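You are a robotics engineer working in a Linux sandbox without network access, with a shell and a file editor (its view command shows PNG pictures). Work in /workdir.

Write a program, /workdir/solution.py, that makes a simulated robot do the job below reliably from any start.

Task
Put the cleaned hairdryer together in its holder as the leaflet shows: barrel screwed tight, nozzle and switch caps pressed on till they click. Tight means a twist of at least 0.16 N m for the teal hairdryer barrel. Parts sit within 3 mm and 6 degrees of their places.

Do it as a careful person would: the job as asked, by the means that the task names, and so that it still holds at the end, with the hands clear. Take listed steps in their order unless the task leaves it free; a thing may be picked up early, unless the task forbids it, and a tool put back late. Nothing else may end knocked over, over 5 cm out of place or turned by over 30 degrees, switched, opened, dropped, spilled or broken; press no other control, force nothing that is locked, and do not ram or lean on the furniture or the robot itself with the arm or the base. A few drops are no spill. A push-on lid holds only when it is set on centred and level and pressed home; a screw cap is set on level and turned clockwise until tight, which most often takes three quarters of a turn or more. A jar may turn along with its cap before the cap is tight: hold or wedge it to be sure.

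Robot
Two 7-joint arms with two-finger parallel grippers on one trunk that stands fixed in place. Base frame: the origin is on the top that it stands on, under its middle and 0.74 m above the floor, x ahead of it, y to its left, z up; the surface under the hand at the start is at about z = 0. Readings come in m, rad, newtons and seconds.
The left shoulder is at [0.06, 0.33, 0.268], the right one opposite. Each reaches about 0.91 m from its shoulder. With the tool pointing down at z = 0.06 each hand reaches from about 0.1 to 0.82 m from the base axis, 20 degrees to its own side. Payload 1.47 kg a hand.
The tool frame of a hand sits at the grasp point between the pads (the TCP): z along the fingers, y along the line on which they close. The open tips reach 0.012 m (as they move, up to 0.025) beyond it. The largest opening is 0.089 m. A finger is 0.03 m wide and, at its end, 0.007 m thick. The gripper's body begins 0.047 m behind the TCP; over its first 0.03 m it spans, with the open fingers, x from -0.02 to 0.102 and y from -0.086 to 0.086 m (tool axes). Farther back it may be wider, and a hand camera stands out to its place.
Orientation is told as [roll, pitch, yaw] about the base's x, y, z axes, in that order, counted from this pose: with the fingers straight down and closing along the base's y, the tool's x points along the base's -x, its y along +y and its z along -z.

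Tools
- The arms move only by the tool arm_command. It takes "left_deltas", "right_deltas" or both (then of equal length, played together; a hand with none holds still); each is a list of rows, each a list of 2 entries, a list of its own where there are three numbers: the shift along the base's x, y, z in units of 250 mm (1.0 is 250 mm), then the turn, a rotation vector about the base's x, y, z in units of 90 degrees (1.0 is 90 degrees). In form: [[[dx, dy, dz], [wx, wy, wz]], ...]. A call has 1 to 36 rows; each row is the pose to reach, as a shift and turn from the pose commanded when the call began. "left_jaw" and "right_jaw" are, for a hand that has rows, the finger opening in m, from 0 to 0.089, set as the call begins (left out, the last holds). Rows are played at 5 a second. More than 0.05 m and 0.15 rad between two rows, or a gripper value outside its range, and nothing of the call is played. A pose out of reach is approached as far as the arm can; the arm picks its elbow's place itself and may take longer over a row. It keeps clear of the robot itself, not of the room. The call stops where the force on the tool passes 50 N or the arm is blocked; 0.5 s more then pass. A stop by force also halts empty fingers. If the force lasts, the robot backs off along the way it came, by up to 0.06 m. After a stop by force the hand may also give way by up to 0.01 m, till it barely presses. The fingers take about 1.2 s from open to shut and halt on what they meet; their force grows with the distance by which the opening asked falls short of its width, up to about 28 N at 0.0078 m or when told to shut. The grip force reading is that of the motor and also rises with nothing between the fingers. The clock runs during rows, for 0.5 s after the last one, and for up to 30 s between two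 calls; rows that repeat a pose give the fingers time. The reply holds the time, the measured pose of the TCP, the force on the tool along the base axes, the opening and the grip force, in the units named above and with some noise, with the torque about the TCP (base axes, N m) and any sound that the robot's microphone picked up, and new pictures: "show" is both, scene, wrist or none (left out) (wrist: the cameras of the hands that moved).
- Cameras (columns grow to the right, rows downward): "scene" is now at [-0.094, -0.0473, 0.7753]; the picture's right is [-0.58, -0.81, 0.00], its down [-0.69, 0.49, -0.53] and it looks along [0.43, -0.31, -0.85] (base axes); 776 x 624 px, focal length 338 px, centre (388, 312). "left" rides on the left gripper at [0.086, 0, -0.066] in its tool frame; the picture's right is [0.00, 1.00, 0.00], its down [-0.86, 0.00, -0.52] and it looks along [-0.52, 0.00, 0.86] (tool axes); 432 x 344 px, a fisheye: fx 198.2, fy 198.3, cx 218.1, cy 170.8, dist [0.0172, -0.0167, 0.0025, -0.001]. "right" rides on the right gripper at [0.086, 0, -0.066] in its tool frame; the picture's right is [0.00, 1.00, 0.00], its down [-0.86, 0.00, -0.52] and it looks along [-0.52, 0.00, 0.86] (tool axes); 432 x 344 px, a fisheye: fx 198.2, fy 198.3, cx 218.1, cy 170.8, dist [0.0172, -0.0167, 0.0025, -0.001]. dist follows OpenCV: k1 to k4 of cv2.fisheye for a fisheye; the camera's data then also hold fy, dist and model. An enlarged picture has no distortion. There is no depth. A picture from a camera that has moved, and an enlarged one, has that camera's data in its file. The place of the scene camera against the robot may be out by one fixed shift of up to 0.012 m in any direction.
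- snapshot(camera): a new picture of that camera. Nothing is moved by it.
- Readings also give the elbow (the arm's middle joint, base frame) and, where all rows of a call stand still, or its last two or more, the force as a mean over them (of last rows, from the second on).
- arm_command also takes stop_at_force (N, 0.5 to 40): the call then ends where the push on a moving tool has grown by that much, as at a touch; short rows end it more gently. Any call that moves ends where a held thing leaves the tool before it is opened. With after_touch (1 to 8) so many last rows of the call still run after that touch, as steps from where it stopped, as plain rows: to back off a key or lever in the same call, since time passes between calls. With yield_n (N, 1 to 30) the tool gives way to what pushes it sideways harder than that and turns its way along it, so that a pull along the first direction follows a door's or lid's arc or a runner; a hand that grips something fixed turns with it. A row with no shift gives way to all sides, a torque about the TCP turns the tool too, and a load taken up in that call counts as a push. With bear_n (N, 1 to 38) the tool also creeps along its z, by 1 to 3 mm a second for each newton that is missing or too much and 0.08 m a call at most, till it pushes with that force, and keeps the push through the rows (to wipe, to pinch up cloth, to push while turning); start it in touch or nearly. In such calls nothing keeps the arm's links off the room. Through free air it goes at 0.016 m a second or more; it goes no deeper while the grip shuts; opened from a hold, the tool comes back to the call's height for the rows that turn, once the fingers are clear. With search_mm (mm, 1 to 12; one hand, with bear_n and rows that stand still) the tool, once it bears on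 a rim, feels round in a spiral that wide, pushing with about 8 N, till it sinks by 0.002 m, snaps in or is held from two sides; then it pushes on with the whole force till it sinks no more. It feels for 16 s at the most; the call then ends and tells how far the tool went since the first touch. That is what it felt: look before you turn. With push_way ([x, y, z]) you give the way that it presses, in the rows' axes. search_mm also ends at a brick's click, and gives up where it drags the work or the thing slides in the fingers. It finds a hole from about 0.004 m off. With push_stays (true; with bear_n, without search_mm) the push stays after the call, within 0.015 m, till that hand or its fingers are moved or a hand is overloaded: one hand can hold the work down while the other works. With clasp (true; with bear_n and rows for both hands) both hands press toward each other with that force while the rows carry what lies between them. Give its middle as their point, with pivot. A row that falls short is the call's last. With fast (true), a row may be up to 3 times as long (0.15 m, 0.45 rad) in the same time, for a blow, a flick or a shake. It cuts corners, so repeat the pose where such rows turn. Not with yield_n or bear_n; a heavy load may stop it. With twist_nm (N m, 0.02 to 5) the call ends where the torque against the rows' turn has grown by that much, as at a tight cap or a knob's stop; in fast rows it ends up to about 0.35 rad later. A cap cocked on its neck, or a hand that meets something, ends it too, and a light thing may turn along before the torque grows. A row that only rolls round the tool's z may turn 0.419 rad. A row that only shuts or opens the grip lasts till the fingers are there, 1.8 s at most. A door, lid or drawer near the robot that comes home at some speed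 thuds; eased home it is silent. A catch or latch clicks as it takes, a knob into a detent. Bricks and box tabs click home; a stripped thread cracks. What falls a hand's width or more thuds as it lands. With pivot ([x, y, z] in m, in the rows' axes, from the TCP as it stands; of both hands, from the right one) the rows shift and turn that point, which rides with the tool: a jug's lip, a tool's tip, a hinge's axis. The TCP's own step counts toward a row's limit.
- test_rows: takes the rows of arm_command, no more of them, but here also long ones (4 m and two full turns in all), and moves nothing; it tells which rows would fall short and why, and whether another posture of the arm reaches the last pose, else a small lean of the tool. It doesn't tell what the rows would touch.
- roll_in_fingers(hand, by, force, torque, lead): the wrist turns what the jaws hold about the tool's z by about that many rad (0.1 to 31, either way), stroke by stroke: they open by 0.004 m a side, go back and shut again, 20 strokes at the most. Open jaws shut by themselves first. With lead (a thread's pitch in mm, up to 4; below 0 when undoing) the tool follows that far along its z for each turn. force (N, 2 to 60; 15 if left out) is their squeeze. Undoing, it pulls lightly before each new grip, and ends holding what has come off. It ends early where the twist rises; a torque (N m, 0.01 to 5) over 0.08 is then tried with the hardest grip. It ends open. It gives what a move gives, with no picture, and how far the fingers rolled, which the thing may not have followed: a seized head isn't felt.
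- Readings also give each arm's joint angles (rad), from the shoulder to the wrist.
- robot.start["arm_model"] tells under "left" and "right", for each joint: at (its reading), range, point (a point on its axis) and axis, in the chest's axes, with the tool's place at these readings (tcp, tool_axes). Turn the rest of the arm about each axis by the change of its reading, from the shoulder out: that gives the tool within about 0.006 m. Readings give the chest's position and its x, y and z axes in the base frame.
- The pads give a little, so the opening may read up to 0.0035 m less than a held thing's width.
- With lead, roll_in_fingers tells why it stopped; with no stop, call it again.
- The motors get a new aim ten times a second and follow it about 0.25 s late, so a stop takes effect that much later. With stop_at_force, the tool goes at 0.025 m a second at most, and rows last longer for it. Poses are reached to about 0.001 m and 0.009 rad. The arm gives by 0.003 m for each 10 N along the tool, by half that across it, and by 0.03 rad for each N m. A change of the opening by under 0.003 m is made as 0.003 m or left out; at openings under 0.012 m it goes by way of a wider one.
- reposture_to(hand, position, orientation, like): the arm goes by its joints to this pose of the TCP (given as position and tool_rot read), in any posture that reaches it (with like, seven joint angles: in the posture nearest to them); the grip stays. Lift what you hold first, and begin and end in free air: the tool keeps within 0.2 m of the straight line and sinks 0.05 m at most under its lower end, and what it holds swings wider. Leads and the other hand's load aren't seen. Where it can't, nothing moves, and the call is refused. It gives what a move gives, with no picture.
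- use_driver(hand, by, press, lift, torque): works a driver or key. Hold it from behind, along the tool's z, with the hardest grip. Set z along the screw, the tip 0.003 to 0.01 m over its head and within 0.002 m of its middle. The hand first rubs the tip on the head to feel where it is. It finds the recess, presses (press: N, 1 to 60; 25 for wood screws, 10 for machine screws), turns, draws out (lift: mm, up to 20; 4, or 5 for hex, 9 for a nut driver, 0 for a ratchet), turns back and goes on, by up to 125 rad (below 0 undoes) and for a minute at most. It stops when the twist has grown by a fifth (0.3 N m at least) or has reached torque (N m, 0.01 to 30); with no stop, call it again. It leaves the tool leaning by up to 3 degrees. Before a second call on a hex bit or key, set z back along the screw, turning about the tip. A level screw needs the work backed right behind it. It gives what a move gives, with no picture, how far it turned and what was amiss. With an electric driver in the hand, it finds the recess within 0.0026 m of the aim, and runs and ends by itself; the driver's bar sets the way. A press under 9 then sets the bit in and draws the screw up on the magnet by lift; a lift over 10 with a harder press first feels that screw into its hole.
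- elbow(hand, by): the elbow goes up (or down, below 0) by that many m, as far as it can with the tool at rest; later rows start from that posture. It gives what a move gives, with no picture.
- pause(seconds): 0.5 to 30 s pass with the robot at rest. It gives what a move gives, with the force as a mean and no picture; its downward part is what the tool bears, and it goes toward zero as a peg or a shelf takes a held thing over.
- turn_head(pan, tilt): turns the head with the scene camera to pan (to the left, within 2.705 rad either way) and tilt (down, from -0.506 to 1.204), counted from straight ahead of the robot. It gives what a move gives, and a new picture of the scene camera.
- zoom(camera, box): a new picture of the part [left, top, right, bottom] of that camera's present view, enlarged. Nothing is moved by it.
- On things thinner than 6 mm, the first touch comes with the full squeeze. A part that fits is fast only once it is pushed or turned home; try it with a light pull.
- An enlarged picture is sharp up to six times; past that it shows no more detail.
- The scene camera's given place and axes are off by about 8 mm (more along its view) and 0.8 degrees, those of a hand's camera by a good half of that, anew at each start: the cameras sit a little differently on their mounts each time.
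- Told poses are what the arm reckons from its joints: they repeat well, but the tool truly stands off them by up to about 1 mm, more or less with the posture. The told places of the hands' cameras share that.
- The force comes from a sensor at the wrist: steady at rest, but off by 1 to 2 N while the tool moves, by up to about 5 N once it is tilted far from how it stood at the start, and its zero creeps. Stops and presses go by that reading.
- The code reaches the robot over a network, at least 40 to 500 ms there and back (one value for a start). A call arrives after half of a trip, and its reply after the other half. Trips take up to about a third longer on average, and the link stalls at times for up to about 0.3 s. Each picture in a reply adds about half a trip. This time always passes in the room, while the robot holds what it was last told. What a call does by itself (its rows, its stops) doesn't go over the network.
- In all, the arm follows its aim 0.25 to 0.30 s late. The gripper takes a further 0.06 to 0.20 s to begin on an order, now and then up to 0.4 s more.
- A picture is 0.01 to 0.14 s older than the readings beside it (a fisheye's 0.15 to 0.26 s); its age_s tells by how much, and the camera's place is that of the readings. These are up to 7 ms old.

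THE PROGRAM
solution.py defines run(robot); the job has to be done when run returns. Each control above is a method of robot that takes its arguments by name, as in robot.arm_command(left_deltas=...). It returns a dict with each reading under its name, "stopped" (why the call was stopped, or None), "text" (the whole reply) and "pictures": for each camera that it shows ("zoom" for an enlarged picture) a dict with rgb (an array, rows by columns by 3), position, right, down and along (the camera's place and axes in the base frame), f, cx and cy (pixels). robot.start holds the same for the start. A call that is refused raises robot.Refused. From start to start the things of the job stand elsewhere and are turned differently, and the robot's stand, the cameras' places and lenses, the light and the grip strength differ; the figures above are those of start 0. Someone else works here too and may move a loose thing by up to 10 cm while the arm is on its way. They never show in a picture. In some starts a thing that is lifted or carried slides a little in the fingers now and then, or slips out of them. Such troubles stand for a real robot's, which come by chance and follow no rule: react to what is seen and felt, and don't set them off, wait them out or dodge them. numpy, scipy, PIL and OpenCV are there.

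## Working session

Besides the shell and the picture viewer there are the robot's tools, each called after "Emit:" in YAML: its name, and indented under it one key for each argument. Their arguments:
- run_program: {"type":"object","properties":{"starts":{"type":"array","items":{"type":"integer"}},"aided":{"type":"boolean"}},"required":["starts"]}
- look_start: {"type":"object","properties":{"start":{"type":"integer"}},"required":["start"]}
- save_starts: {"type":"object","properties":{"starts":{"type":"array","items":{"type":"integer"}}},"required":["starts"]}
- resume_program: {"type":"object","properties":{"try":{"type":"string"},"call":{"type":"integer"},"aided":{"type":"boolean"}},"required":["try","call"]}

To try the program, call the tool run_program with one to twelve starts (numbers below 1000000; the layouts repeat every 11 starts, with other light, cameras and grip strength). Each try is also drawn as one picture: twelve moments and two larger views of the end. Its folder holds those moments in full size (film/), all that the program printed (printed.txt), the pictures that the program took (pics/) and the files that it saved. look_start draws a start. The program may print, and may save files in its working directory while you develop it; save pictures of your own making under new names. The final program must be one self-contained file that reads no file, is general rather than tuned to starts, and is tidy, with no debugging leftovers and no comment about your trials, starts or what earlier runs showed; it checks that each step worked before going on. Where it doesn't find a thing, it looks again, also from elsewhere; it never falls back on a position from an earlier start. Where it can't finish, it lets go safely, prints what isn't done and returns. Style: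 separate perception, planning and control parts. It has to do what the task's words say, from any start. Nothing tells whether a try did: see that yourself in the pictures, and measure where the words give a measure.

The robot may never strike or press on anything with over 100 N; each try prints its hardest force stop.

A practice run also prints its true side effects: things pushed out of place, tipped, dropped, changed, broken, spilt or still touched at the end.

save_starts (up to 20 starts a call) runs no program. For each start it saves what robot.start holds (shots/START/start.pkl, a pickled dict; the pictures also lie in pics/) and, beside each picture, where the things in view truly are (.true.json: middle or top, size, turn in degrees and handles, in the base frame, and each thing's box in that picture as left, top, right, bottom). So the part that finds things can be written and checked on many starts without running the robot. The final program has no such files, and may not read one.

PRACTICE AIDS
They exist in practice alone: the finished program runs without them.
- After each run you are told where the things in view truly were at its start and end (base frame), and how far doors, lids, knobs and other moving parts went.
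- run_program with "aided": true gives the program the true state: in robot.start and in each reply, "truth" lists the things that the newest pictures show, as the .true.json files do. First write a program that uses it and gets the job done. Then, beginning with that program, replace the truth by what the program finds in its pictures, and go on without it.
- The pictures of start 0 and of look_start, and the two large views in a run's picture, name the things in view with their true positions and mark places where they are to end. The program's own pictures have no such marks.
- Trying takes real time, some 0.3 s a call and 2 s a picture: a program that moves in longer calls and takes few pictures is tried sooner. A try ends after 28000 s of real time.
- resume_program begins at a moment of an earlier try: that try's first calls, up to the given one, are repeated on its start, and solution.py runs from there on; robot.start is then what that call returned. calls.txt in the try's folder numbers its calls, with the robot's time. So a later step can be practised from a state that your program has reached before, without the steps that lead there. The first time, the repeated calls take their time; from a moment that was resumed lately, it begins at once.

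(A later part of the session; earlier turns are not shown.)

```bash
cd /workdir && cat src/e_plan.py
```

```text
# ======================================================================================================================
# Planning
# ======================================================================================================================

BASES = {"right": np.array([60.0, -330.0, 0.0]), "left": np.array([60.0, 330.0, 0.0])}
BASE = BASES["right"]
TRAVEL_Z = 270.0  # at this height the empty hand passes over the whole hairdryer
CLEARANCE = 22.0  # by which a part is carried over the things on its way
AZIMUTHS = (-100 * DEG, 68 * DEG)  # between these the right arm swings clear of the robot's mast
WRIST = 247.0  # from the tool's origin back to the wrist
MOST_TWIST = 2.55  # of the wrist, from where the camera faces away from the arm's base
MOST_LEAN = 62 * DEG
LEANS = np.array([0, 15, 25, 35, 45, 55, -15, -25, -35, -45, -55]) * DEG
HEADINGS = np.arange(24) * 15 * DEG


@dataclass(frozen=True)
class Grip:
    """A way to hold a part: `point`, in its frame, lies between the pads, `depth` behind the fingertips."""
    point: tuple
    width: float
    opening: float
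    depth: float = 0.0
    flat: bool = False  # it has to close on the flat faces across the part's y
    tumbled: bool = False  # it is for a part that does not stand upright


GRIPS = {
    HOUSING: [Grip((55, 0, 6), 32, 48, flat=True), Grip((0, 0, 27), 66, 82)],
    FILTER: [Grip((0, 0, 10.5), 13, 19), Grip((0, 0, 2.2), 51, 66, depth=7, tumbled=True)],
    MOTOR: [Grip((0, 0, 49), 27.4, 38), Grip((0, 0, 50), 27.4, 44, depth=7, tumbled=True)],
    COIL: [Grip((0, 0, 36), 36, 50), Grip((0, 0, 42), 36, 54, depth=9, tumbled=True)],
    SLEEVE: [Grip((0, 0, 56.5), 42, 56), Grip((0, 0, 55), 42, 60, depth=11, tumbled=True)],
    BARREL: [Grip((0, 0, 62.5), 51.5, 66), Grip((0, 0, 65), 52.5, 72, depth=16, tumbled=True)],
    GRILLE: [Grip((0, 0, 7.6), 43.5, 56), Grip((0, 0, 10), 43.5, 60, depth=4, tumbled=True)],
    NOZZLE: [Grip((0, 0, 8.5), 52, 66), Grip((0, 0, 16), 52, 72, depth=7, tumbled=True)],
    **{cap: [Grip((0, 0, 6), 16, 27), Grip((0, 0, 7), 16, 30, depth=4.5, tumbled=True)] for cap in CAPS.values()}}

# The tilts in degrees, the best first, at which a part may be let go on the table. From a small one it drops upright.
RELEASES = {
    HOUSING: (0,), FILTER: (0, 25, 50, 140.5), MOTOR: (0, 20, 110), COIL: (0, 90), SLEEVE: (0, 90), BARREL: (0, 95.6),
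    GRILLE: (0, 25, 50, 90, 180), NOZZLE: (0, 12, 25, 118.2), **{cap: (0, 15, 30, 90, 115, 180) for cap in CAPS.values()}}


@dataclass(frozen=True)
class Step:
    """A step of the leaflet. Heights are those of the part's foot over the table."""
    part: Shape
    onto: Shape  # what it is centred on
    seat: float
    entry: float  # the top of what it has to pass on its way down
    touch: float = 0.0  # how far over its seat it stops when it is only set on
    fastening: str = ""
    leans: tuple = (0, 15, 25, -15, -25)  # in degrees, at which the tool may put it in
    along: float = 0.0  # from the cup along the handle


STEPS = [
    Step(HOUSING, HOLDER, seat=12, entry=36),
    Step(FILTER, HOUSING, seat=15.5, entry=66),
    Step(MOTOR, HOUSING, seat=20.5, entry=66),
    Step(COIL, MOTOR, seat=72, entry=86),
    Step(SLEEVE, COIL, seat=49.5, entry=140),
    Step(BARREL, HOUSING, seat=56, entry=141, touch=7, fastening="screw", leans=(0,)),
    Step(GRILLE, BARREL, seat=154.5, entry=161),
    Step(NOZZLE, BARREL, seat=145.7, entry=170, touch=10, fastening="snap", leans=(0,)),
    *(Step(CAPS[colour], HOUSING, seat=43, entry=51, touch=1.5, fastening="snap", leans=(25, 35), along=x)
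      for colour, x in STEM_X.items())]


def seat_of(step, scene):
    """The pose in which the leaflet shows the part, as the things under it truly stand."""
    frame = scene.fixed[HOLDER if step.part is HOUSING else HOUSING].pose
    x, y, _ = apply(scene.fixed[step.onto].pose, (step.along, 0, 0))
    return shift(x, y, step.seat) @ turn(0, 0, bearing(frame[:3, 0]))


def axis_of(step, scene):
    """Where the part is to be centred in the end: what goes into the cup has play there, and follows the holder."""
    return place_of(seat_of(step if step.onto is BARREL or step.along else replace(step, onto=HOLDER), scene))


def is_seated(step, body, scene):
    """Whether a body is within the task's bounds of its place. A click or a thread has told that better than a view."""
    off, period = body.place - axis_of(step, scene), step.part.period
    twist = bearing(body.pose[:3, 0]) - bearing(seat_of(step, scene)[:3, 0])
    twist = abs((twist + period / 2) % period - period / 2) if period > 3 else 0
    errors = np.hypot(*off[:2]) / 3, abs(off[2]) / 3.5, max(tilt_of(body.pose), twist) / (6 * DEG)
    return max(errors) < (1.5 if step.fastening else 1)


def station(azimuth, twist=0.0, radius=300.0, height=TRAVEL_Z, lean=0.0, base=BASE):
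    """A pose on the ring round an arm's base along which its tool travels."""
    return tool_pose(base + toward(azimuth) * radius + UP * height, azimuth + twist, lean)


def ring_place(tool, base=BASE):
    """The azimuth, twist and radius of the station from which a pose is reached."""
    wrist = apply(tool, (0, 0, -WRIST))
    azimuth = np.clip(bearing(wrist - base), *AZIMUTHS)
    return np.array([azimuth, wrapped(heading_of(tool) - azimuth), np.clip(apart(place_of(tool), base), 260, 330)])


def swing(first, last, **where):
    """The stations from one place on the ring to another."""
    count = int(max(abs(last[0] - first[0]) / 0.35, abs(last[1] - first[1]))) + 2
    return [station(*place, **where) for place in np.linspace(first, last, count)]


def way_down(tool, near):
    """The corners of the way from the ring by `near` to `tool`. Far out it stays low, under furniture's edges."""
    outward = toward(bearing(place_of(near) - BASE))
    radius = apart(place_of(near), BASE)
    height = max(TRAVEL_Z - max(radius - 420, 0), near[2, 3])
    above = moved(at_height(near, height), outward * max(240 - radius, 0))
    return [station(*ring_place(above)), above, near, tool]


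def backed(tool, by=70.0):
    return tool @ shift(0, 0, -by)


def natural_joints(azimuth, twist):
    """About the joint angles of the arm at a station, with its elbow straight up."""
    return np.array([azimuth, -0.5, 0, 2.3, 0, 1.3, -twist])


class Kinematics:
    """The right arm in its natural posture, with the elbow straight over the line from shoulder to wrist."""

    def __init__(self, start):
        model, chest = start["arm_model"]["right"], np.array(start["chest position"])
        self.at = np.array(model["at"])
        self.points, self.axes = (model["point"] + chest) * 1000, unit(np.array(model["axis"]))
        self.tool = shift(*(model["tcp"] + chest) * 1000)
        self.tool[:3, :3] = Rotation.from_matrix(np.transpose(model["tool_axes"])).as_matrix()

    def forward(self, joints):
        """For rows of joint angles, the tool's poses, and how each joint shifts and turns the tool."""
        poses, points, axes = np.tile(np.eye(4), (len(joints), 1, 1)), [], []
        for point, axis, angles in zip(self.points, self.axes, (joints - self.at).T):
            points.append(poses[:, :3] @ np.append(point, 1))
            axes.append(poses[:, :3, :3] @ axis)
            turns = np.tile(np.eye(4), (len(joints), 1, 1))
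            turns[:, :3, :3] = Rotation.from_rotvec(np.outer(angles, axis)).as_matrix()
            poses = poses @ shift(*point) @ turns @ shift(*-point)
        tools = poses @ self.tool
        return tools, np.moveaxis(np.dstack([np.cross(axes, tools[:, :3, 3] - points) / WRIST, axes]), 0, 2)

    def joints(self, tools):
        """The joint angles for each of the tool's poses; nan for one that is out of reach."""
        tools, joints = np.array(tools), np.array([natural_joints(*ring_place(tool)[:2]) for tool in tools])
        for _ in range(25):
            reached, effects = self.forward(joints)
            effects[:, :, 2] = 0
            turns = Rotation.from_matrix(tools[:, :3, :3] @ reached[:, :3, :3].swapaxes(1, 2)).as_rotvec()
            miss = np.c_[(tools - reached)[:, :3, 3] / WRIST, turns]
            damped = effects @ effects.swapaxes(1, 2) + 1e-3 * np.eye(6)
            step = (effects.swapaxes(1, 2) @ np.linalg.solve(damped, miss[..., None]))[..., 0]
            joints += step / np.maximum(np.abs(step).max(1, keepdims=True) / 0.3, 1)
        return np.where(np.abs(miss).max(1, keepdims=True) < 0.005, joints, np.nan)

    def strains(self, tools):
        """How awkward each pose is; infinite where a joint is at its end or the wrist so straight that it may flip."""
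        _, shoulder, _, elbow, roll, wrist, twist = self.joints(tools).T
        possible = np.all([np.abs(shoulder) < 1.7, elbow > 0.4, elbow < 3.1, np.abs(roll) < 1.6, wrist > 0.3,
                           np.abs(twist) < 2.92, [abs(ring_place(tool)[1]) < MOST_TWIST for tool in tools]], axis=0)
        tight = np.maximum([elbow - 2.9, 0.5 - wrist, (1.6 - elbow) / 5, (np.abs(twist) - 2.6) / 2], 0) / 0.1
        return np.where(possible, (tight ** 2).sum(0) + (twist / 2.2) ** 2 + (roll / 1.5) ** 2, np.inf)

    def follows(self, corners):
        """Whether the arm can go through the corners without leaving its posture."""
        poses = through(corners)
        return np.isfinite(self.strains(poses)).all() and np.abs(np.diff(self.joints(poses), axis=0)).max() < 1


def thinned(points, size=4.0):
    return points[np.unique(np.round(points / size), axis=0, return_index=True)[1]]


class Obstacles:
    """The points that the gripper and its load keep clear of, each group with its margin."""

    COLUMNS = np.vstack([circle(radius, z, 40, x, y) for x, y, radius in ((0, 0, 55), (*BASE[:2], 65))
                         for z in range(0, 330, 10)])  # the robot's mast and the arm's base
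    CELL, CELLS = 5.0, 400  # of the relief, whose middle is the origin

    def __init__(self, scene, but):
        fixed = [body.points for body in scene.fixed.values()]
        loose = [body.points for body in scene.loose.values() if body.shape is not but]
        self.groups = [(thinned(np.vstack(points)), margin)
                       for points, margin in ((fixed, 1), (loose, 3), ([scene.boards, self.COLUMNS], 6)) if points]
        things, heights = np.vstack(fixed + loose), np.zeros((self.CELLS, self.CELLS))
        np.maximum.at(heights, self.cells(things), things[:, 2])
        self.relief = maximum_filter(heights, 7)

    def cells(self, points):
        return tuple(np.clip(points[:, :2] / self.CELL + self.CELLS / 2, 0, self.CELLS - 1).astype(int).T)

    def headroom(self, points):
        """How far the points are over the table and the things on it."""
        return (points[:, 2] - self.relief[self.cells(points)]).min()

    def miss(self, body, spare=0.0):
        return not any(body.contains(points, margin + spare).any() for points, margin in self.groups)

    def crowding(self, body):
        """0 for a body that has room to spare, rising to 3 for one that has none; infinite where it hits a thing."""
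        return next((cost for spare, cost in ((24, 0), (12, 0.7), (5, 1.5), (0, 3)) if self.miss(body, spare)), np.inf)

    def allow(self, corners, load):
        """Whether a body that is given in the tool's frame can go along the corners."""
        return all(self.miss(Body(load.shape, tool @ load.pose)) for tool in through(corners[::-1], step=12))


@dataclass
class Move:
    """How a part is fetched, how it then sits in the tool's frame, and how it is carried to its goal."""
    grip: Grip
    fetch: list
    load: Body
    carry: list = None  # it ends a little over the goal
    goal: np.ndarray = None  # the part's pose
    seats: bool = False  # the goal is its seat, not a place on the table from which it can be taken better

    @property
    def tool(self):
        return self.goal @ inverse(self.load.pose)


def lowest_tip(tool, grip):
    return apply(tool, [(x, 0, fingertips(grip.width)) for x in (-15, 15)])[:, 2].min()


def grasps(body):
    """The grips that suit a body as it rests, each with a pose of the tool. The pads stay off what it rests on."""
    tumbled, lying = tilt_of(body.pose) > 0.5, abs(body.pose[2, 2]) < np.cos(0.5)
    floor = body.points[:, 2].min() + 2.2
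    for grip in GRIPS[body.shape]:
        headings = bearing(body.pose[:3, 2 if lying else 0]) + (HEADINGS[::12] if lying or grip.flat else HEADINGS)
        for heading, lean in product(headings, LEANS if grip.tumbled == tumbled else []):
            for aside in (0, -9, 9) if tumbled else [np.clip(14 * np.sin(lean), -6, 6)]:
                tool = tool_pose(apply(body.pose, grip.point), heading, lean)
                tool = tool @ shift(-aside, 0, grip.depth - fingertips(grip.width))
                lift = max(floor - lowest_tip(tool, grip), 0)
                if not tumbled or lift <= grip.depth:
                    yield grip, moved(tool, UP * lift)


class Planner:
    """Finds the next move of a step. `reaches` tells whether the arm stays clear of the robot on a way down."""

    def __init__(self, scene, step, kinematics, reaches):
        self.scene, self.step, self.kinematics, self.reaches = scene, step, kinematics, reaches
        self.obstacles = Obstacles(scene, but=step.part)

    def next_move(self, failed):
        """Puts the part in if it can be; else stands it up, or at least moves it, where there is more room."""
        body = self.scene.loose[self.step.part]
        options, moves = list(grasps(body)), []
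        for (grip, tool), cost in zip(options, self.costs(options)):
            cost += 6 * abs(lean_of(tool) - self.step.leans[0] * DEG) + 2 * GRIPS[body.shape].index(grip)
            cost += 3 * sum(np.allclose(tool[:3, :3], other[:3, :3], atol=0.3) for other in failed)
            load = Body(body.shape, inverse(tool) @ body.pose)
            cost += grip.tumbled * abs(apply(load.pose, grip.point)[0]) / 3
            if np.isfinite(cost) and not gripper(round(grip.width + 2)).contains(load.points).any():
                moves.append((cost, Move(grip, way_down(tool, backed(tool)), load)))
        moves = [move for _, move in sorted(moves, key=lambda pair: pair[0])]
        for goals in (self.seats, *(partial(self.rests, tilt=tilt) for tilt in RELEASES[body.shape])):
            for move in moves:
                if self.completes(move, move.fetch[-1], goals(move)) and self.fetches(move):
                    return move
        return None

    def way_out(self, move, tool):
        """Gives a move whose part is in the hand a goal on the table; tells whether there is one."""
        return any(self.completes(move, tool, self.rests(move, tilt)) for tilt in RELEASES[self.step.part])

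    def allows(self, move):
        """Whether the hand still has room at the move's goal, as the part now sits in it."""
        hand = Body(gripper(move.grip.opening), move.tool)
        return self.obstacles.miss(hand, -1.5) and hand.points[:, 2].min() > -2

    def costs(self, options):
        """How awkward and how crowded each pair of grip and tool pose is; infinite for one that can't be taken."""
        costs = self.kinematics.strains([tool for _, tool in options]) if options else []
        for index in np.flatnonzero(np.isfinite(costs)):
            grip, tool = options[index]
            hand = Body(gripper(grip.opening), tool)
            over_table = hand.points[hand.shape.points[:, 2] < -20, 2].min()
            fits = over_table > 8 and lowest_tip(tool, grip) > 0.5
            costs[index] += self.obstacles.crowding(hand) + max(25 - over_table, 0) / 5 if fits else np.inf
        return costs

    def fetches(self, move):
        hand = Body(gripper(move.grip.opening), np.eye(4))
        return self.kinematics.follows(move.fetch) and self.obstacles.allow(move.fetch, hand) and self.reaches(move.fetch)

    def completes(self, move, start, goals):
        """Gives the move the best of the goals that its part can be carried to from `start`; tells if there is one."""
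        hand = Body(gripper(move.grip.opening), np.eye(4))
        tools = [goal @ inverse(move.load.pose) for goal, _ in goals]
        costs = np.add(self.costs([(move.grip, tool) for tool in tools]), [cost for _, cost in goals])
        for index in np.argsort(costs)[:min(np.isfinite(costs).sum(), 8)]:
            goal, tool = goals[index][0], tools[index]
            near = moved(tool, UP * (self.step.entry - self.step.seat + 15 if move.seats else 25))
            for least in (0, 150):
                carry = self.carry(start, near, least, np.vstack([hand.points, move.load.points]))
                if (self.kinematics.follows([start, *carry, tool]) and self.obstacles.allow([start, *carry, tool], hand)
                        and self.obstacles.allow(carry, move.load) and self.reaches(way_down(tool, near))):
                    move.carry, move.goal = carry, goal
                    return True
        return False

    def carry(self, start, end, least, points):
        """The way along the ring, as low as the things on the table let these points of the tool's frame go."""
        stations = swing(ring_place(start), ring_place(end))
        corners = [at_height(start, TRAVEL_Z), *stations, at_height(end, TRAVEL_Z)]
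        poses = corners[:1] + through(corners, step=25)
        heights = TRAVEL_Z + CLEARANCE - np.array([self.obstacles.headroom(apply(pose, points)) for pose in poses])
        heights[[0, -1]] = np.maximum(heights[[0, -1]], (start[2, 3], end[2, 3]))
        gone = np.cumsum([apart(place_of(a), place_of(b)) for a, b in zip(poses[:1] + poses, poses)])
        heights = np.max(heights - 1.5 * np.maximum(np.abs(gone - gone[:, None]) - 15, 0), axis=1)
        return [at_height(pose, max(height, least)) for pose, height in zip(poses, heights)] + [end]

    def seats(self, move):
        """The poses in which the part may be put in, each with a cost. A screw wants the wrist wound back."""
        step, move.seats = self.step, True
        if move.grip.tumbled or round(lean_of(move.fetch[-1]) / DEG) not in step.leans:
            return []
        turns = np.arange(0, 2 * np.pi - 0.01, step.part.period) if step.part.period else HEADINGS
        goals = [seat_of(step, self.scene) @ turn(0, 0, angle) for angle in turns]
        twists = [ring_place(goal @ inverse(move.load.pose))[1] for goal in goals]
        return [(goal, 4 * (MOST_TWIST - twist) * (step.fastening == "screw")) for goal, twist in zip(goals, twists)]

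    def rests(self, move, tilt):
        """The poses at this tilt in which the part may be set on the table, each with a cost."""
        shape, goals, move.seats = self.step.part, [], False
        leans = {wrapped(lean_of(inverse(move.load.pose)) + side * tilt * DEG) for side in (1, -1)}
        for spot, heading, lean in product(self.free_spots, HEADINGS[::2], leans):
            if abs(lean) <= MOST_LEAN:
                body = Body(shape, tool_pose(spot, heading, lean) @ move.load.pose)
                body.pose = moved(body.pose, spot - (*body.middle[:2], body.points[:, 2].min()))
                radial = abs(body.pose[:3, 2] @ toward(bearing(spot - BASE)))
                goals.append((body.pose, 5 * radial + 2 * self.obstacles.crowding(body)))
        return goals

    @cached_property
    def free_spots(self):
        """The bare places within easy reach that have the most room around them."""
        spots = [BASE + toward(azimuth * DEG) * radius for azimuth in range(-75, 56, 8) for radius in (260, 295, 330, 370)]
        points = np.vstack([points for points, _ in self.obstacles.groups])
        holder = self.scene.fixed[HOLDER].middle
        here = self.scene.loose[self.step.part].middle if self.step.part in self.scene.loose else holder
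        room = [min(np.hypot(*(points - spot)[:, :2].T).min(), 110) - (apart(spot, here) + apart(spot, holder)) / 15
                for spot in spots]
        return [spots[i] for i in np.argsort(room)[::-1] if self.scene.bare(spots[i], 70)][:4]
```

```bash
cd /workdir && cat src/f_arm.py src/g_scout.py
```

```text
# ======================================================================================================================
# Control
# ======================================================================================================================

MOST_ROWS = 36
TIGHT = 0.27  # N m: safely over the 0.16 that the task asks for
DOWN = [0, 0, -1]
ALL_ROUND = np.array([-2.4, -0.8, 0.8, 2.4])  # angles of the wrist for views from all sides


class Setback(Exception):
    """Something did not go as planned; the step can be tried again."""


class Failure(Exception):
    """The job can't go on."""


class Arm:
    """An arm with its gripper and camera."""

    def __init__(self, robot, side):
        self.robot, self.side, self.base, self.reply = robot, side, BASES[side], robot.start
        self.mount, self.tested, self.heard, self.holds = Mount(), {}, "", False
        self.lens = View(robot.start["pictures"][side], self.mount, None)
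        self.camera = inverse(self.tool) @ self.lens.told

    def reading(self, name):
        return np.array(self.reply[f"{self.side}_{name}"])

    @property
    def tool(self):
        pose = shift(*self.reading("position") * 1000)
        pose[:3, :3] = Rotation.from_euler("xyz", self.reading("tool_rot")).as_matrix()
        return pose @ turn(0, np.pi, 0)

    @property
    def opening(self):
        return float(self.reading("grip_width")) * 1000

    @property
    def wrist_turn(self):
        """The last joint's angle: it grows as the tool turns clockwise, seen from above."""
        return float(self.reading("joint angles")[6])

    def off(self, pose):
        """How far the tool is from a pose, with turns counted at the length of a finger."""
        tool = self.tool
        return max(np.linalg.norm(place_of(pose) - place_of(tool)), 60 * np.linalg.norm(turn_between(tool, pose)))

    def rows(self, start, poses):
        return {f"{self.side}_deltas": [[list((place_of(pose) - place_of(start)) / 250),
                                         list(turn_between(start, pose) / (np.pi / 2))] for pose in poses]}

    def follow(self, poses, **options):
        """Plays the poses; tells why the robot stopped on the way, if it did."""
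        start = self.tool
        for first in range(0, len(poses), MOST_ROWS):
            part = poses[first:first + MOST_ROWS]
            self.reply, start = self.robot.arm_command(**self.rows(start, part), **options), part[-1]
            self.heard += "".join(line for line in self.reply["text"].splitlines() if "heard" in line)
            if self.holds and ("left the tool" in self.reply["text"] or self.opening < 4):
                raise Setback("the part has slipped out of the fingers")
            if self.reply["stopped"]:
                return self.reply["stopped"]
        return None

    def sweep(self, corners, step):
        """Goes through the corners in free air; tells whether it got to the last one."""
        poses = through([self.tool, *corners], step)
        stopped = self.follow(poses + poses[-1:] * 2)
        if stopped:
            raise Setback(f"the arm was {stopped}")
        return self.off(corners[-1]) < 4

    def go(self, corners, step=40.0):
        if not (self.sweep(corners, step) or self.sweep(corners[-1:], step)):
            raise Setback("the arm did not get where it was sent")

    def settle(self, pose):
        """Comes down on a pose nearby in short steps, each of which takes out what the last one missed by."""
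        for height in (8, 4, 0):
            self.go([moved(pose, UP * height)], 15)
        if self.off(pose) > 0.6:
            self.go([pose])

    def feel(self, pose, force, step):
        """Goes slowly to a pose; tells whether the tool met something on the way."""
        poses = straight(self.tool, pose, step)
        return self.follow(poses + poses[-1:], stop_at_force=force) is not None

    def ease(self):
        """Draws back till the tool no longer presses down."""
        for _ in range(3):
            push = self.reading("contact_force")[2]
            if push > 4:
                self.follow([moved(self.tool, UP * 0.25 * push)] * 2)

    def jaws(self, opening):
        self.holds = False
        self.follow([self.tool], **{f"{self.side}_jaw": opening / 1000})
        self.holds = opening == 0 and self.opening > 4

    def turn_wrist(self, angle):
        """Turns the tool about its own axis till the last joint stands at this angle."""
        self.go([self.tool @ turn(0, 0, by) for by in np.linspace(0, angle - self.wrist_turn, 4)[1:]])

    def ascend(self):
        """Goes straight up to the ring, and there takes up the natural posture again if it has left it."""
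        top, above = way_down(self.tool, self.tool)[:2]
        arrived = self.off(top) < 4 or self.sweep([above, top], 35)
        _, _, swivel, _, roll, wrist, twist = self.reading("joint angles")
        if not arrived or abs(swivel) > 2 or abs(roll) > 1.5 or wrist < 0 or abs(twist) > 2.9:
            azimuth, _, radius = ring_place(top)
            top = station(azimuth, 0, radius) @ turn(0, np.pi, 0)
            self.robot.reposture_to(hand=self.side, position=list(place_of(top) / 1000),
                                    orientation=list(Rotation.from_matrix(top[:3, :3]).as_euler("xyz")),
                                    like=list(natural_joints(azimuth, 0)))
            self.reply = self.robot.pause(seconds=0.5)

    def route(self, goal):
        """The stations from here along the ring to the one from which `goal` is reached."""
        here = ring_place(self.tool, self.base)
        here[1] = wrapped(here[1] + self.wrist_turn) - self.wrist_turn
        return swing(here, ring_place(goal))

    def travel(self, goal):
        """Goes by way of the ring to a pose at about its height."""
        self.ascend()
        self.go(self.route(goal)[1:] + [goal])

    def reaches(self, way):
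        """Whether the arm could travel to a way down from the ring and follow it."""
        key = np.round(np.r_[self.tool.ravel(), way[-1].ravel()], 1).tobytes()
        if key not in self.tested:
            answer = self.robot.test_rows(**self.rows(self.tool, self.route(way[1]) + way[1:]))
            self.tested[key] = "every row is in reach" in answer["text"]
        return self.tested[key]

    def view(self, picture):
        return View(picture, self.mount, Body(gripper(round(self.opening)), self.tool))

    def wide_view(self):
        return self.view(self.robot.snapshot(camera=self.side)["pictures"][self.side])

    def view_of(self, place, radius):
        """An enlarged view of what lies within `radius` of a place."""
        seen = apply(inverse(self.tool @ self.camera @ self.mount.error), place)
        size = np.array(self.lens.rgb.shape[1::-1])
        half = np.clip(self.lens.focus[0] * np.arctan2(radius, np.linalg.norm(seen)), 36, 135)
        middle = np.clip(self.lens.pixels(seen), half, size - half)
        box = [float(edge) for edge in (*(middle - half), *(middle + half))]
        return self.view(self.robot.zoom(camera=self.side, box=box)["pictures"]["zoom"])

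    def close_view(self, body):
        return self.view_of(body.middle, body.shape.radius + 15)


class Scout:
    """Takes the arm's camera where it is needed, and keeps the scene up to date."""

    def __init__(self, arm, scene):
        self.arm, self.scene = arm, scene
        self.last_seen = {}  # the places of parts that have gone missing

    def scan(self, azimuths, far):
        """Goes round the ring, and at each azimuth yields a view of the table: near the arm's base, or far from it."""
        self.arm.ascend()
        for azimuth in np.clip(azimuths, *AZIMUTHS):
            pose = station(azimuth, radius=330, lean=-22 * DEG) if far else station(azimuth)
            self.arm.go(self.arm.route(pose)[1:-1] + [pose])
            yield self.arm.view_of(BASE + toward(azimuth) * (450 if far else 255), 190)

    def look_around(self, body, height, angles):
        """Views of a body from straight above its foot, with the wrist at each of the angles."""
        arm, views = self.arm, []
        arm.go([at_height(arm.tool, height), tool_pose((*body.place[:2], height), heading_of(arm.tool))], 20)
        for angle in sorted(angles, reverse=bool(arm.wrist_turn > np.mean(angles))):
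            arm.turn_wrist(angle)
            views.append(arm.close_view(body))
        return views

    def hover(self, place):
        self.arm.travel(tool_pose((*place[:2], TRAVEL_Z), bearing(place - BASE)))

    def survey(self, offset):
        """Looks over the whole table for all that isn't found yet. The holder serves to measure the camera's mount."""
        scene, wide = self.scene, []
        scene.overview = list(self.scan(np.linspace(*AZIMUTHS, 7) + offset, far=False))
        for view in self.scan(np.linspace(*AZIMUTHS[::-1], 8) + offset, far=True):
            scene.overview.append(view)
            wide.append(self.arm.wide_view())
        if HOLDER in scene.fixed:
            scene.find_parts()
        elif scene.find_holder():
            self.hover(scene.fixed[HOLDER].place)
            close = self.look_around(scene.fixed[HOLDER], 140, ALL_ROUND)
            scene.calibrate([], scene.overview + close, reach=8)
            scene.find_parts()
            scene.calibrate(scene.loose.values(), scene.overview + close, reach=3)
            scene.find_boards(wide)

    def find_holder(self):
        for offset in (0, 10 * DEG, -7 * DEG):
            self.survey(offset)
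            if HOLDER in self.scene.fixed:
                return
        raise Failure("the holder is nowhere to be seen")

    def search_near(self, part, place):
        """Looks for a part around a place, from three sides."""
        azimuths, radius = bearing(place - BASE) + np.array([-20, 0, 20]) * DEG, apart(place, BASE)
        views = list(self.scan(azimuths, far=False)) if radius < 450 else []
        views += self.scan(azimuths[::-1], far=True) if radius > 270 else []
        return self.scene.find(part, views, place, 180)

    def search_seat(self, step):
        """Looks whether a part has fallen onto its seat."""
        body = Body(step.part, moved(seat_of(step, self.scene), UP * step.touch))
        self.hover(body.place)
        if self.scene.shows_afloat(body, self.look_around(body, self.scene.top(body) + 40, ALL_ROUND)):
            self.scene.loose[step.part] = body

    def locate(self, step):
        """Makes sure that the place of the step's part is known."""
        part, loose = step.part, self.scene.loose
        if part not in loose and part in self.last_seen:
            place = self.last_seen[part]
            if not self.search_near(part, place) and apart(place, place_of(seat_of(step, self.scene))) < 100:
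                self.search_seat(step)
        for offset in (10 * DEG, -7 * DEG):
            if part not in loose:
                self.survey(offset)
        if part not in loose:
            raise Failure(f"the {part.name} is nowhere to be seen")

    def lose(self, part, place):
        self.scene.loose.pop(part, None)
        self.last_seen[part] = place * (1, 1, 0)

    def check_surroundings(self, body):
        """From above a part, checks that it and its neighbours are still where they were."""
        above, changed = self.arm.tool, []
        for old in self.scene.gone(self.arm.view_of(body.middle, 200)):
            self.lose(old.shape, old.middle)
            if self.search_near(old.shape, old.middle) and apart(self.scene.loose[old.shape].middle, old.middle) < 5:
                self.scene.loose[old.shape] = old
            else:
                changed.append(old.shape.name)
        if changed:
            raise Setback(f"moved from its place: {', '.join(changed)}")
        if self.arm.off(above) > 4:
            self.arm.travel(above)

    def check_place(self, body):
        """Measures a loose part again from where the hand is, near or around it; gives the view of it."""
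        view, expected = self.arm.close_view(body), body.middle
        if not self.scene.still_shows(body, view):
            self.lose(body.shape, expected)
            raise Setback(f"the {body.shape.name} is not where it was")
        if apart(body.middle, expected) > 5:
            raise Setback(f"the {body.shape.name} has shifted")
        return view

    def inspect(self, step, body):
        """Measures a part that was put in from several sides, and checks that it sits in its place."""
        scene, part, left_at = self.scene, step.part, body.pose
        two_sides = np.clip(self.arm.wrist_turn, -1.6, 1.6) + np.array([-0.8, 0.8])
        for angles in (ALL_ROUND if part is HOUSING else two_sides, ALL_ROUND * 0.9):
            body.pose = shift(*place_of(left_at)[:2], step.seat) @ turn(0, 0, bearing(left_at[:3, 0]))
            views = self.look_around(body, scene.top(body) + 40, angles)
            if part is HOUSING:
                scene.calibrate([body], views, reach=3, freedom=0.15)
            seen = Body(part, body.pose)
            shown = scene.shows_afloat(seen, views)
            if shown and is_seated(step, seen, scene):
                align([on_table(body, 2)], views, scene.bodies())
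                scene.fixed[part] = body
                return
        if step.fastening:
            raise Failure(f"the {part.name} is fastened, but is not seen in its place")
        self.lose(part, body.place)
        if shown:
            scene.loose[part] = seen
        raise Setback(f"the {part.name} does not sit in its place")
```

```bash
cd /workdir && cat src/h_hand.py src/i_job.py dev/rec.py dev/exp1.py dev/lg.sh
```

```text
class Hand:
    """Picks parts up and puts them down or in, and checks by sight and feel that this worked."""

    def __init__(self, arm, scout):
        self.arm, self.scout, self.scene = arm, scout, scout.scene
        self.move = None  # the move whose part is in the hand
        self.sight = None  # where the last picture showed that part in the tool's frame

    @property
    def load(self):
        return Body(self.move.load.shape, self.arm.tool @ self.move.load.pose)

    def pick(self, move):
        arm, scout, body = self.arm, self.scout, self.scene.loose[move.load.shape]
        arm.jaws(move.grip.opening)
        arm.travel(move.fetch[1])
        scout.check_surroundings(body)
        arm.go([move.fetch[2]], 25)
        views = [scout.check_place(body)]
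        tool = body.pose @ inverse(move.load.pose)
        arm.go([backed(tool)])
        try:
            views += self.grasp(body, move.grip, tool)
        except Setback:
            arm.jaws(move.grip.opening)
            arm.go([backed(tool)], 12)
            raise
        self.move = move
        del self.scene.loose[body.shape]
        align([on_table(body, 2)], views, self.scene.bodies(), reach=2)
        held = inverse(arm.tool) @ body.pose
        move.load.pose = moved(held, (0, -apply(held, move.grip.point)[1], 0))
        self.sight = inverse(arm.tool) @ fit_in_hand(self.load, views[-1], self.scene.bodies())[1]

    def grasp(self, body, grip, tool):
        """Puts the fingers round a part and shuts them; gives views of it from before and after they shut."""
        arm, name = self.arm, body.shape.name
        if arm.feel(backed(tool, 5), force=5, step=5) or arm.feel(tool, force=5, step=2.5):
            raise Setback(f"the fingers met something on their way to the {name}")
        before = self.scout.check_place(body)
        arm.jaws(0)
        if not -4 < arm.opening - grip.width < 2:
            self.scout.lose(body.shape, body.middle)
            raise Setback(f"the fingers closed to {arm.opening:.0f} mm, not on the {name}")
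        return [before, arm.close_view(body)]

    def check_load(self):
        """Looks whether the part has slid in the fingers, and takes that into account; tells whether it is seen."""
        arm, load = self.arm, self.move.load
        expected = Body(load.shape, arm.tool @ self.sight)
        share, pose = find_in_hand(expected, arm.close_view(expected), self.scene.bodies())
        shifted = np.linalg.norm(apply(pose, load.shape.middle) - expected.middle)
        tipped = np.linalg.norm(turn_between(expected.pose, pose)) / DEG
        if share > 0.35 and (shifted > 1.5 or tipped > 2.5):
            print(f"The {load.shape.name} has slid by {shifted:.1f} mm and {tipped:.0f} degrees in the fingers.")
            sight = inverse(arm.tool) @ pose
            load.pose, self.sight = sight @ inverse(self.sight) @ load.pose, sight
        return share > 0.35

    def keeps_hold(self):
        """Whether the part is still between the fingers; if not, notes where it was lost."""
        self.arm.jaws(0)
        if not self.arm.holds:
            self.scout.lose(self.load.shape, self.load.middle)
            self.move = None
        return self.arm.holds

    def carry(self):
        """Lifts the part and carries it to a little over its goal."""
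        tool, way = self.arm.tool, self.move.carry
        self.arm.go(straight(tool, at_height(tool, way[0][2, 3]), 12) + way[1:], 25)

    def release(self):
        """Lets go of the part and draws back; gives the part as it was left."""
        body = self.load
        self.arm.jaws(self.move.grip.opening)
        self.move = None
        self.arm.go([moved(self.arm.tool, UP * 25)], 6)
        return body

    def set_down(self):
        goal, tool = self.move.goal, self.move.tool
        if not self.arm.feel(moved(tool, UP * 10), force=4, step=5):
            self.arm.feel(moved(tool, UP * -15), force=4, step=2)
        body = self.release()
        if abs(body.place[2] - goal[2, 3]) < 6 and any(abs(tilt_of(goal) / DEG - tilt) < 3 for tilt, _ in body.shape.rests):
            self.scene.loose[body.shape] = Body(body.shape, moved(goal, (body.place - place_of(goal)) * (1, 1, 0)))
        else:
            self.scout.lose(body.shape, body.middle)

    def put_in(self, step):
        """Lowers the part till it rests on what is under it, or else lifts it again; tells whether it went in."""
        arm, near, tool = self.arm, self.arm.tool, self.move.tool
        arm.settle(moved(tool, UP * (step.entry - step.seat + 4)))
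        arm.feel(moved(tool, UP * -4), force=6, step=2.5)
        gap, last_gap = self.load.place[2] - step.seat - step.touch, np.inf
        while 2.5 < gap < last_gap - 1.5:
            print(f"The {step.part.name} has caught {gap:.1f} mm too high.")
            arm.follow([arm.tool] * 5, bear_n=8, search_mm=3, push_way=DOWN)
            arm.ease()
            gap, last_gap = self.load.place[2] - step.seat - step.touch, gap
        if gap > 2.5:
            arm.go([at_height(arm.tool, near[2, 3])], 8)
        return gap <= 2.5

    def centre(self, axis):
        """Shifts the part within its play toward an upright axis."""
        height = self.load.place[2] + 0.5
        for _ in range(3):
            way = np.append(axis[:2], height) - self.load.place
            if np.hypot(*way[:2]) < 0.7 or self.arm.feel(moved(self.arm.tool, way), force=3, step=0.6):
                break

    def press_home(self, step):
        """Presses harder and harder till the part clicks."""
        arm = self.arm
        for force in (10, 16, 22, 28, 33, 38):
            if "snap" not in arm.heard:
                arm.follow([arm.tool] * 6, bear_n=force, push_way=DOWN)
        if "snap" not in arm.heard:
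            arm.feel(moved(arm.tool, UP * -30), force=40, step=1.0)
        arm.ease()
        if "snap" not in arm.heard:
            raise Setback(f"the {step.part.name} did not click")
        print(f"The {step.part.name} has clicked home.")

    def screw_tight(self, step):
        """Turns the barrel clockwise, stroke by stroke, and then little by little till it is tight."""
        arm, axis = self.arm, shift(*place_of(self.move.goal))

        def turned(angles):
            return [axis @ turn(0, 0, -angle) @ inverse(axis) @ arm.tool for angle in angles] or [arm.tool]

        for _ in range(8):
            stroke = np.arange(0.145, min(MOST_TWIST - arm.wrist_turn, 5.3), 0.145)
            snug = arm.follow(turned(stroke), bear_n=4, twist_nm=0.1)
            barrel = at_height(axis, self.load.place[2])
            arm.jaws(self.move.grip.opening)
            arm.follow(turned(-np.arange(0.13, arm.wrist_turn + MOST_TWIST, 0.13)))
            arm.go([tool_pose((*axis[:2, 3], arm.tool[2, 3]), heading_of(arm.tool))])
            zero = arm.reading("ft_torque")[2]
            arm.jaws(0)
            self.move.load.pose = inverse(arm.tool) @ barrel
            for _ in range(25 if snug else 0):
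                arm.follow(turned([0.04, 0.04]))
                twist = arm.reading("ft_torque")[2] - zero
                if twist >= TIGHT:
                    print(f"The barrel is tight at {twist:.2f} N m.")
                    return
        if self.load.place[2] < step.seat + step.touch - 2:
            self.release()
            raise Failure("the barrel does not get tight")
        raise Setback("the barrel's thread does not take")


# ======================================================================================================================
# The job
# ======================================================================================================================

TRIES = 12  # moves of one part, those that only bring it within better reach included


class Job:
    """Goes through the leaflet's steps, each till its part is seen to be in place."""

    def __init__(self, robot):
        self.arm, self.idle_arm, self.scene = Arm(robot, "right"), Arm(robot, "left"), Scene()
        self.scout = Scout(self.arm, self.scene)
        self.hand, self.kinematics = Hand(self.arm, self.scout), Kinematics(robot.start)

    @property
    def steps_left(self):
        return [step for step in STEPS if step.part not in self.scene.fixed]

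    def planner(self, step):
        return Planner(self.scene, step, self.kinematics, self.arm.reaches)

    def run(self):
        self.clear_idle_arm()
        self.scout.find_holder()
        for step in STEPS:
            self.do(step)

    def clear_idle_arm(self):
        arm = self.idle_arm
        azimuth, twist, _ = ring_place(arm.tool, arm.base)
        arm.go(swing((azimuth, twist, 280), (70 * DEG, twist, 280), height=max(320, arm.tool[2, 3]), base=arm.base))

    def do(self, step):
        failed = []
        for _ in range(TRIES):
            move = None
            try:
                self.free_hand(step)
                self.scout.locate(step)
                self.arm.ascend()
                planner = self.planner(step)
                move = planner.next_move(failed)
                if move is None:
                    self.scout.lose(step.part, self.scene.loose[step.part].middle)
                    raise Setback(f"the {step.part.name} can't be taken hold of where it is")
                self.hand.pick(move)
                self.hand.carry()
                if move.seats:
                    self.fit(step, planner)
                    return
                self.check_load(planner)
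                self.hand.set_down()
            except Setback as setback:
                print(f"Setback: {setback}.")
                failed += move.fetch[-1:] if move else []
        raise Failure(f"the {step.part.name} did not get into its place in {TRIES} moves")

    def check_load(self, planner):
        if not (self.hand.check_load() and planner.allows(self.hand.move)):
            raise Setback(f"the {planner.step.part.name} no longer sits well in the fingers")

    def fit(self, step, planner):
        """Puts in the part that the hand holds over its seat, fastens it, and looks at it."""
        hand, self.arm.heard = self.hand, ""
        for _ in range(3):
            self.check_load(planner)
            if hand.put_in(step):
                break
        else:
            raise Setback(f"the {step.part.name} does not go in")
        if step.fastening == "snap":
            hand.press_home(step)
        elif step.fastening == "screw":
            hand.screw_tight(step)
        else:
            hand.centre(axis_of(step, self.scene))
        self.scout.inspect(step, hand.release())
        print(f"The {step.part.name} is in its place.")

    def free_hand(self, step):
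        """Sets down what a setback has left in the hand."""
        hand = self.hand
        if hand.move and hand.keeps_hold():
            hand.check_load()
            if not self.planner(step).way_out(hand.move, self.arm.tool):
                raise Failure(f"there is no room to set the {step.part.name} down")
            hand.carry()
            hand.set_down()

    def withdraw(self):
        """Leaves the hand empty and clear of the work."""
        try:
            for step in self.steps_left[:1]:
                self.free_hand(step)
        except (Failure, Setback):
            if self.hand.move and self.hand.keeps_hold():
                self.arm.feel(at_height(self.arm.tool, 20), force=4, step=5)
                self.hand.release()
        self.arm.travel(station(-90 * DEG))


def run(robot):
    job = Job(robot)
    for stage in (job.run, job.withdraw):
        try:
            stage()
        except (Failure, Setback, robot.Refused) as trouble:
            print(f"Stopped: {trouble}.")
    missing = ", ".join(step.part.name for step in job.steps_left)
    print(f"Not done: {missing}." if missing else "The hairdryer is put together.")


# ---- dev recorder
import pickle as _pickle, time as _time, traceback as _tb
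np.set_printoptions(precision=2,suppress=True,linewidth=200)
_Q=[0]; _LOG=[]; _N=[0]; _print=print
def _note(*a): _LOG.append('%d '%_N[0]+' '.join(str(x) for x in a))
def print(*a):
    _note('##',*a)
    if not str(a[0]).startswith('The') or 'slid' in a[0] or 'caught' in a[0] or 'together' in a[0]: _print(*a)
class _Rec:
    def __init__(s,robot): s._r=robot; s.start=robot.start; s.Refused=robot.Refused; s.log=[('start',{},robot.start)]
    def __getattr__(s,n):
        f=getattr(s._r,n)
        def call(**k):
            try: r=f(**k)
            except s.Refused as e:
                s.log.append((n,k,str(e))); _N[0]+=1; _note('REFUSED',e); raise
            s.log.append((n,k,r)); _N[0]+=1
            if 'right_joint angles' in r: _Q[0]=r['right_joint angles']
            if n=='test_rows' and 'every row' not in r['text']: _note('test:',r['text'][:300].replace('\n',' | '))
            if n=='reposture_to': _note('REPOSTURE',k,r['right_joint angles'],r['stopped'])
            if n=='arm_command':
                x=[l for l in r['text'].split('\n') if not l.startswith(('left','right','chest','head ','time'))]
                o={a:b for a,b in k.items() if 'deltas' not in a}
                if x or o: _note('  cmd',o,np.array(r['right_position'])*1000,'F',r['right_contact_force'],'T',r['right_ft_torque'],'w',r['right_grip_width'],'q7',r['right_joint angles'][6],x)
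            return r
        return call
def _wrap(owner,name,say):
    f=owner[name] if isinstance(owner,dict) else getattr(owner,name)
    def g(*a,**k):
        r=f(*a,**k); say(r,*a,**k); return r
    if isinstance(owner,dict): owner[name]=g
    else: setattr(owner,name,g)
def _p(T): return '%s h%.0f l%.0f tw%.0f'%(place_of(T).round(),heading_of(T)/DEG,lean_of(T)/DEG,ring_place(T)[1]/DEG)
_wrap(Scene,'lay_over',lambda r,s,f,v: (len(v)<5 or r[0]>0.55) and _note('laid',f.body.shape.name,len(v),f.body.middle,'tilt %.0f'%(tilt_of(f.body.pose)/DEG),'share %.2f c %.2f'%r))
_wrap(Scene,'find',lambda r,s,p,*a: r or _note('NOT FOUND',p.name))
_wrap(Scene,'gone',lambda r,s,v,*a: _note('overview',[(b.shape.name,round(certainty(b,[v],s.bodies(but=b.shape)),2)) for b in s.loose.values() if v.frames(v.project(b.middle),20)]))
_wrap(Scene,'calibrate',lambda r,s,b,v,**k: _note('mount',place_of(v[0].mount.error),turn_between(np.eye(4),v[0].mount.error)*1000))
_wrap(globals(),'is_seated',lambda r,st,b,sc: _note('seated',st.part.name,r,b.place-axis_of(st,sc),'tilt %.1f'%(tilt_of(b.pose)/DEG)))
_wrap(Planner,'next_move',lambda m,s,*a: _note('PLAN',s.step.part.name,m and (_p(m.fetch[-1]),'->',_p(m.tool),m.seats),np.array(_Q[0])))
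_wrap(globals(),'find_in_hand',lambda r,b,v,*a,**k: _note('in hand',b.shape.name,'share %.2f'%r[0],'change',(apply(r[1],b.shape.middle)-b.middle)@v.hand.pose[:3,:3],turn_between(b.pose,r[1])@v.hand.pose[:3,:3]/DEG))
_run=run
def run(robot):
    R=_Rec(robot); t=_time.process_time()
    try: _run(R)
    except Exception:
        _note(_tb.format_exc()); _print(_tb.format_exc()[-600:])
    finally:
        if type(robot).__name__!='Replay': _pickle.dump([(n,a,{**r,'pictures':{k:{**p,'rgb':None} for k,p in (r.get('pictures') or {}).items()}} if isinstance(r,dict) else r) for n,a,r in R.log],open('rec.pkl','wb'))
        open('dev.txt','w').write('\n'.join(_LOG)+'\n'); _print('cpu %.0f s, calls %d'%(_time.process_time()-t,len(R.log)-1))

# ---- experiment: tumble parts, find them, stand them up again
def _truth(job,part):
    r=job.arm.robot.snapshot(camera='right'); key=part.name.replace(' cap',' switch cap')
    return ([t for t in r.get('truth') or [] if key in t['name']] or [None])[0]
def _tumble(job,step,tilt,high):
    part=step.part; body=job.scene.loose[part]; job.arm.ascend(); pl=job.planner(step); opts=list(grasps(body)); C=pl.costs(opts)
    for k in np.argsort(C):
        grip,tool=opts[k]
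        if not np.isfinite(C[k]) or abs(lean_of(tool))<(tilt-62.5)*DEG: continue
        m=Move(grip,way_down(tool,backed(tool)),Body(part,inverse(tool)@body.pose))
        if gripper(round(grip.width+2)).contains(m.load.points).any(): continue
        for h in high:
            goals=[(moved(g,UP*h),c) for g,c in pl.rests(m,tilt)]
            if pl.completes(m,tool,goals) and pl.fetches(m):
                job.hand.pick(m); job.hand.carry(); job.arm.go([m.tool],10); b=job.hand.release(); job.scout.lose(part,b.middle); _note('TUMBLED',part.name,tilt,h); return b.middle
    _note('no tumble',part.name)
def _exp(job):
    job.clear_idle_arm(); job.scout.find_holder(); v=_VARIANT(job); _note('variant',v)
    for step in _STEPS:
        part=step.part; at=None
        for _ in range(3):
            try: at=_tumble(job,step,*((90,(2,12,25)) if v==0 else (116,(12,25,45)))); break
            except Setback as e: _note('setback',e); job.free_hand(step); job.scout.locate(step)
        if at is None: continue
        for n in range(5):
            try:
                job.free_hand(step)
                if part not in job.scene.loose:
                    ok=job.scout.search_near(part,job.scout.last_seen[part]); job.scout.hover(job.scout.last_seen[part]); t=_truth(job,part)
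                    b=job.scene.loose.get(part); _note('FOUND',part.name,b and (b.middle,round(tilt_of(b.pose)/DEG),round(bearing(b.pose[:3,2])/DEG)),'TRUTH',t and (t['centre'],t['tilt'],t['yaw']))
                    if t and t['tilt']>20:
                        c=np.array(t['centre'])*1000; job.scout.hover(c); job.scout.look_around(Body(part,shift(*(c-part.middle))),130,[-1.5,1.5]); _note('LOOKED')
                    if not ok or (t and abs(t['tilt']-tilt_of(b.pose)/DEG)>25):
                        if t: job.scene.loose[part]=Body(part,shift(*(np.array(t['centre'])*1000-part.middle)))
                        break
                if tilt_of(job.scene.loose[part].pose)<0.1: break
                job.arm.ascend(); pl=job.planner(step); m=pl.next_move([])
                if not m: break
                job.hand.pick(m); job.hand.carry(); job.check_load(pl); job.hand.set_down(); t=_truth(job,part); _note('SET',round(tilt_of(m.goal)/DEG),'TRUTH',t and (t['centre'],t['tilt'],t['yaw']))
            except Setback as e: _note('setback',e)
_STEPS=[STEPS[i] for i in (1,2,3,4,6,7,8,9)]
_VARIANT=lambda job: 0 if job.scene.fixed[HOLDER].place[1]>-150 else 1
Job.run=_exp
Planner.seats=lambda s,m: []
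#!/bin/bash
# lg.sh RUN [from call] [to call] [grep -v pattern]: short dev log; failed test_rows are only counted
awk -v a=${2:-0} -v b=${3:-99999} '($1+0>=a && $1+0<=b) || $1 !~ /^[0-9]+$/' /workdir/runs/$1*/dev.txt | sed -E "s/.stops so far[^]]*N.,? ?//" | grep -v "cmd {} .*\[\]$" | awk '/^[0-9]+ test:/{n++;next} n{print "   ("n" failed tests)";n=0} {print}' | grep -v "right_jaw': 0.0[1-9]\|stop_at_force': 5\|overview\|^4[0-9] laid" | sed -E "s/\[\"?.?stopped in row/[row/; s/the commanded pose.*//; s/\(right hand\)//; s/  +/ /g; s/the force on the tool changed by as much as was asked/TOUCH/; s/'//g; s/, push_way: \[0, 0, -1\]//; s/\[ /[/g; s/ \]/]/g; s/,//g" | cut -c1-${W:-190} | grep -v "${4:-XXXX}" | head -${N:-70}
```

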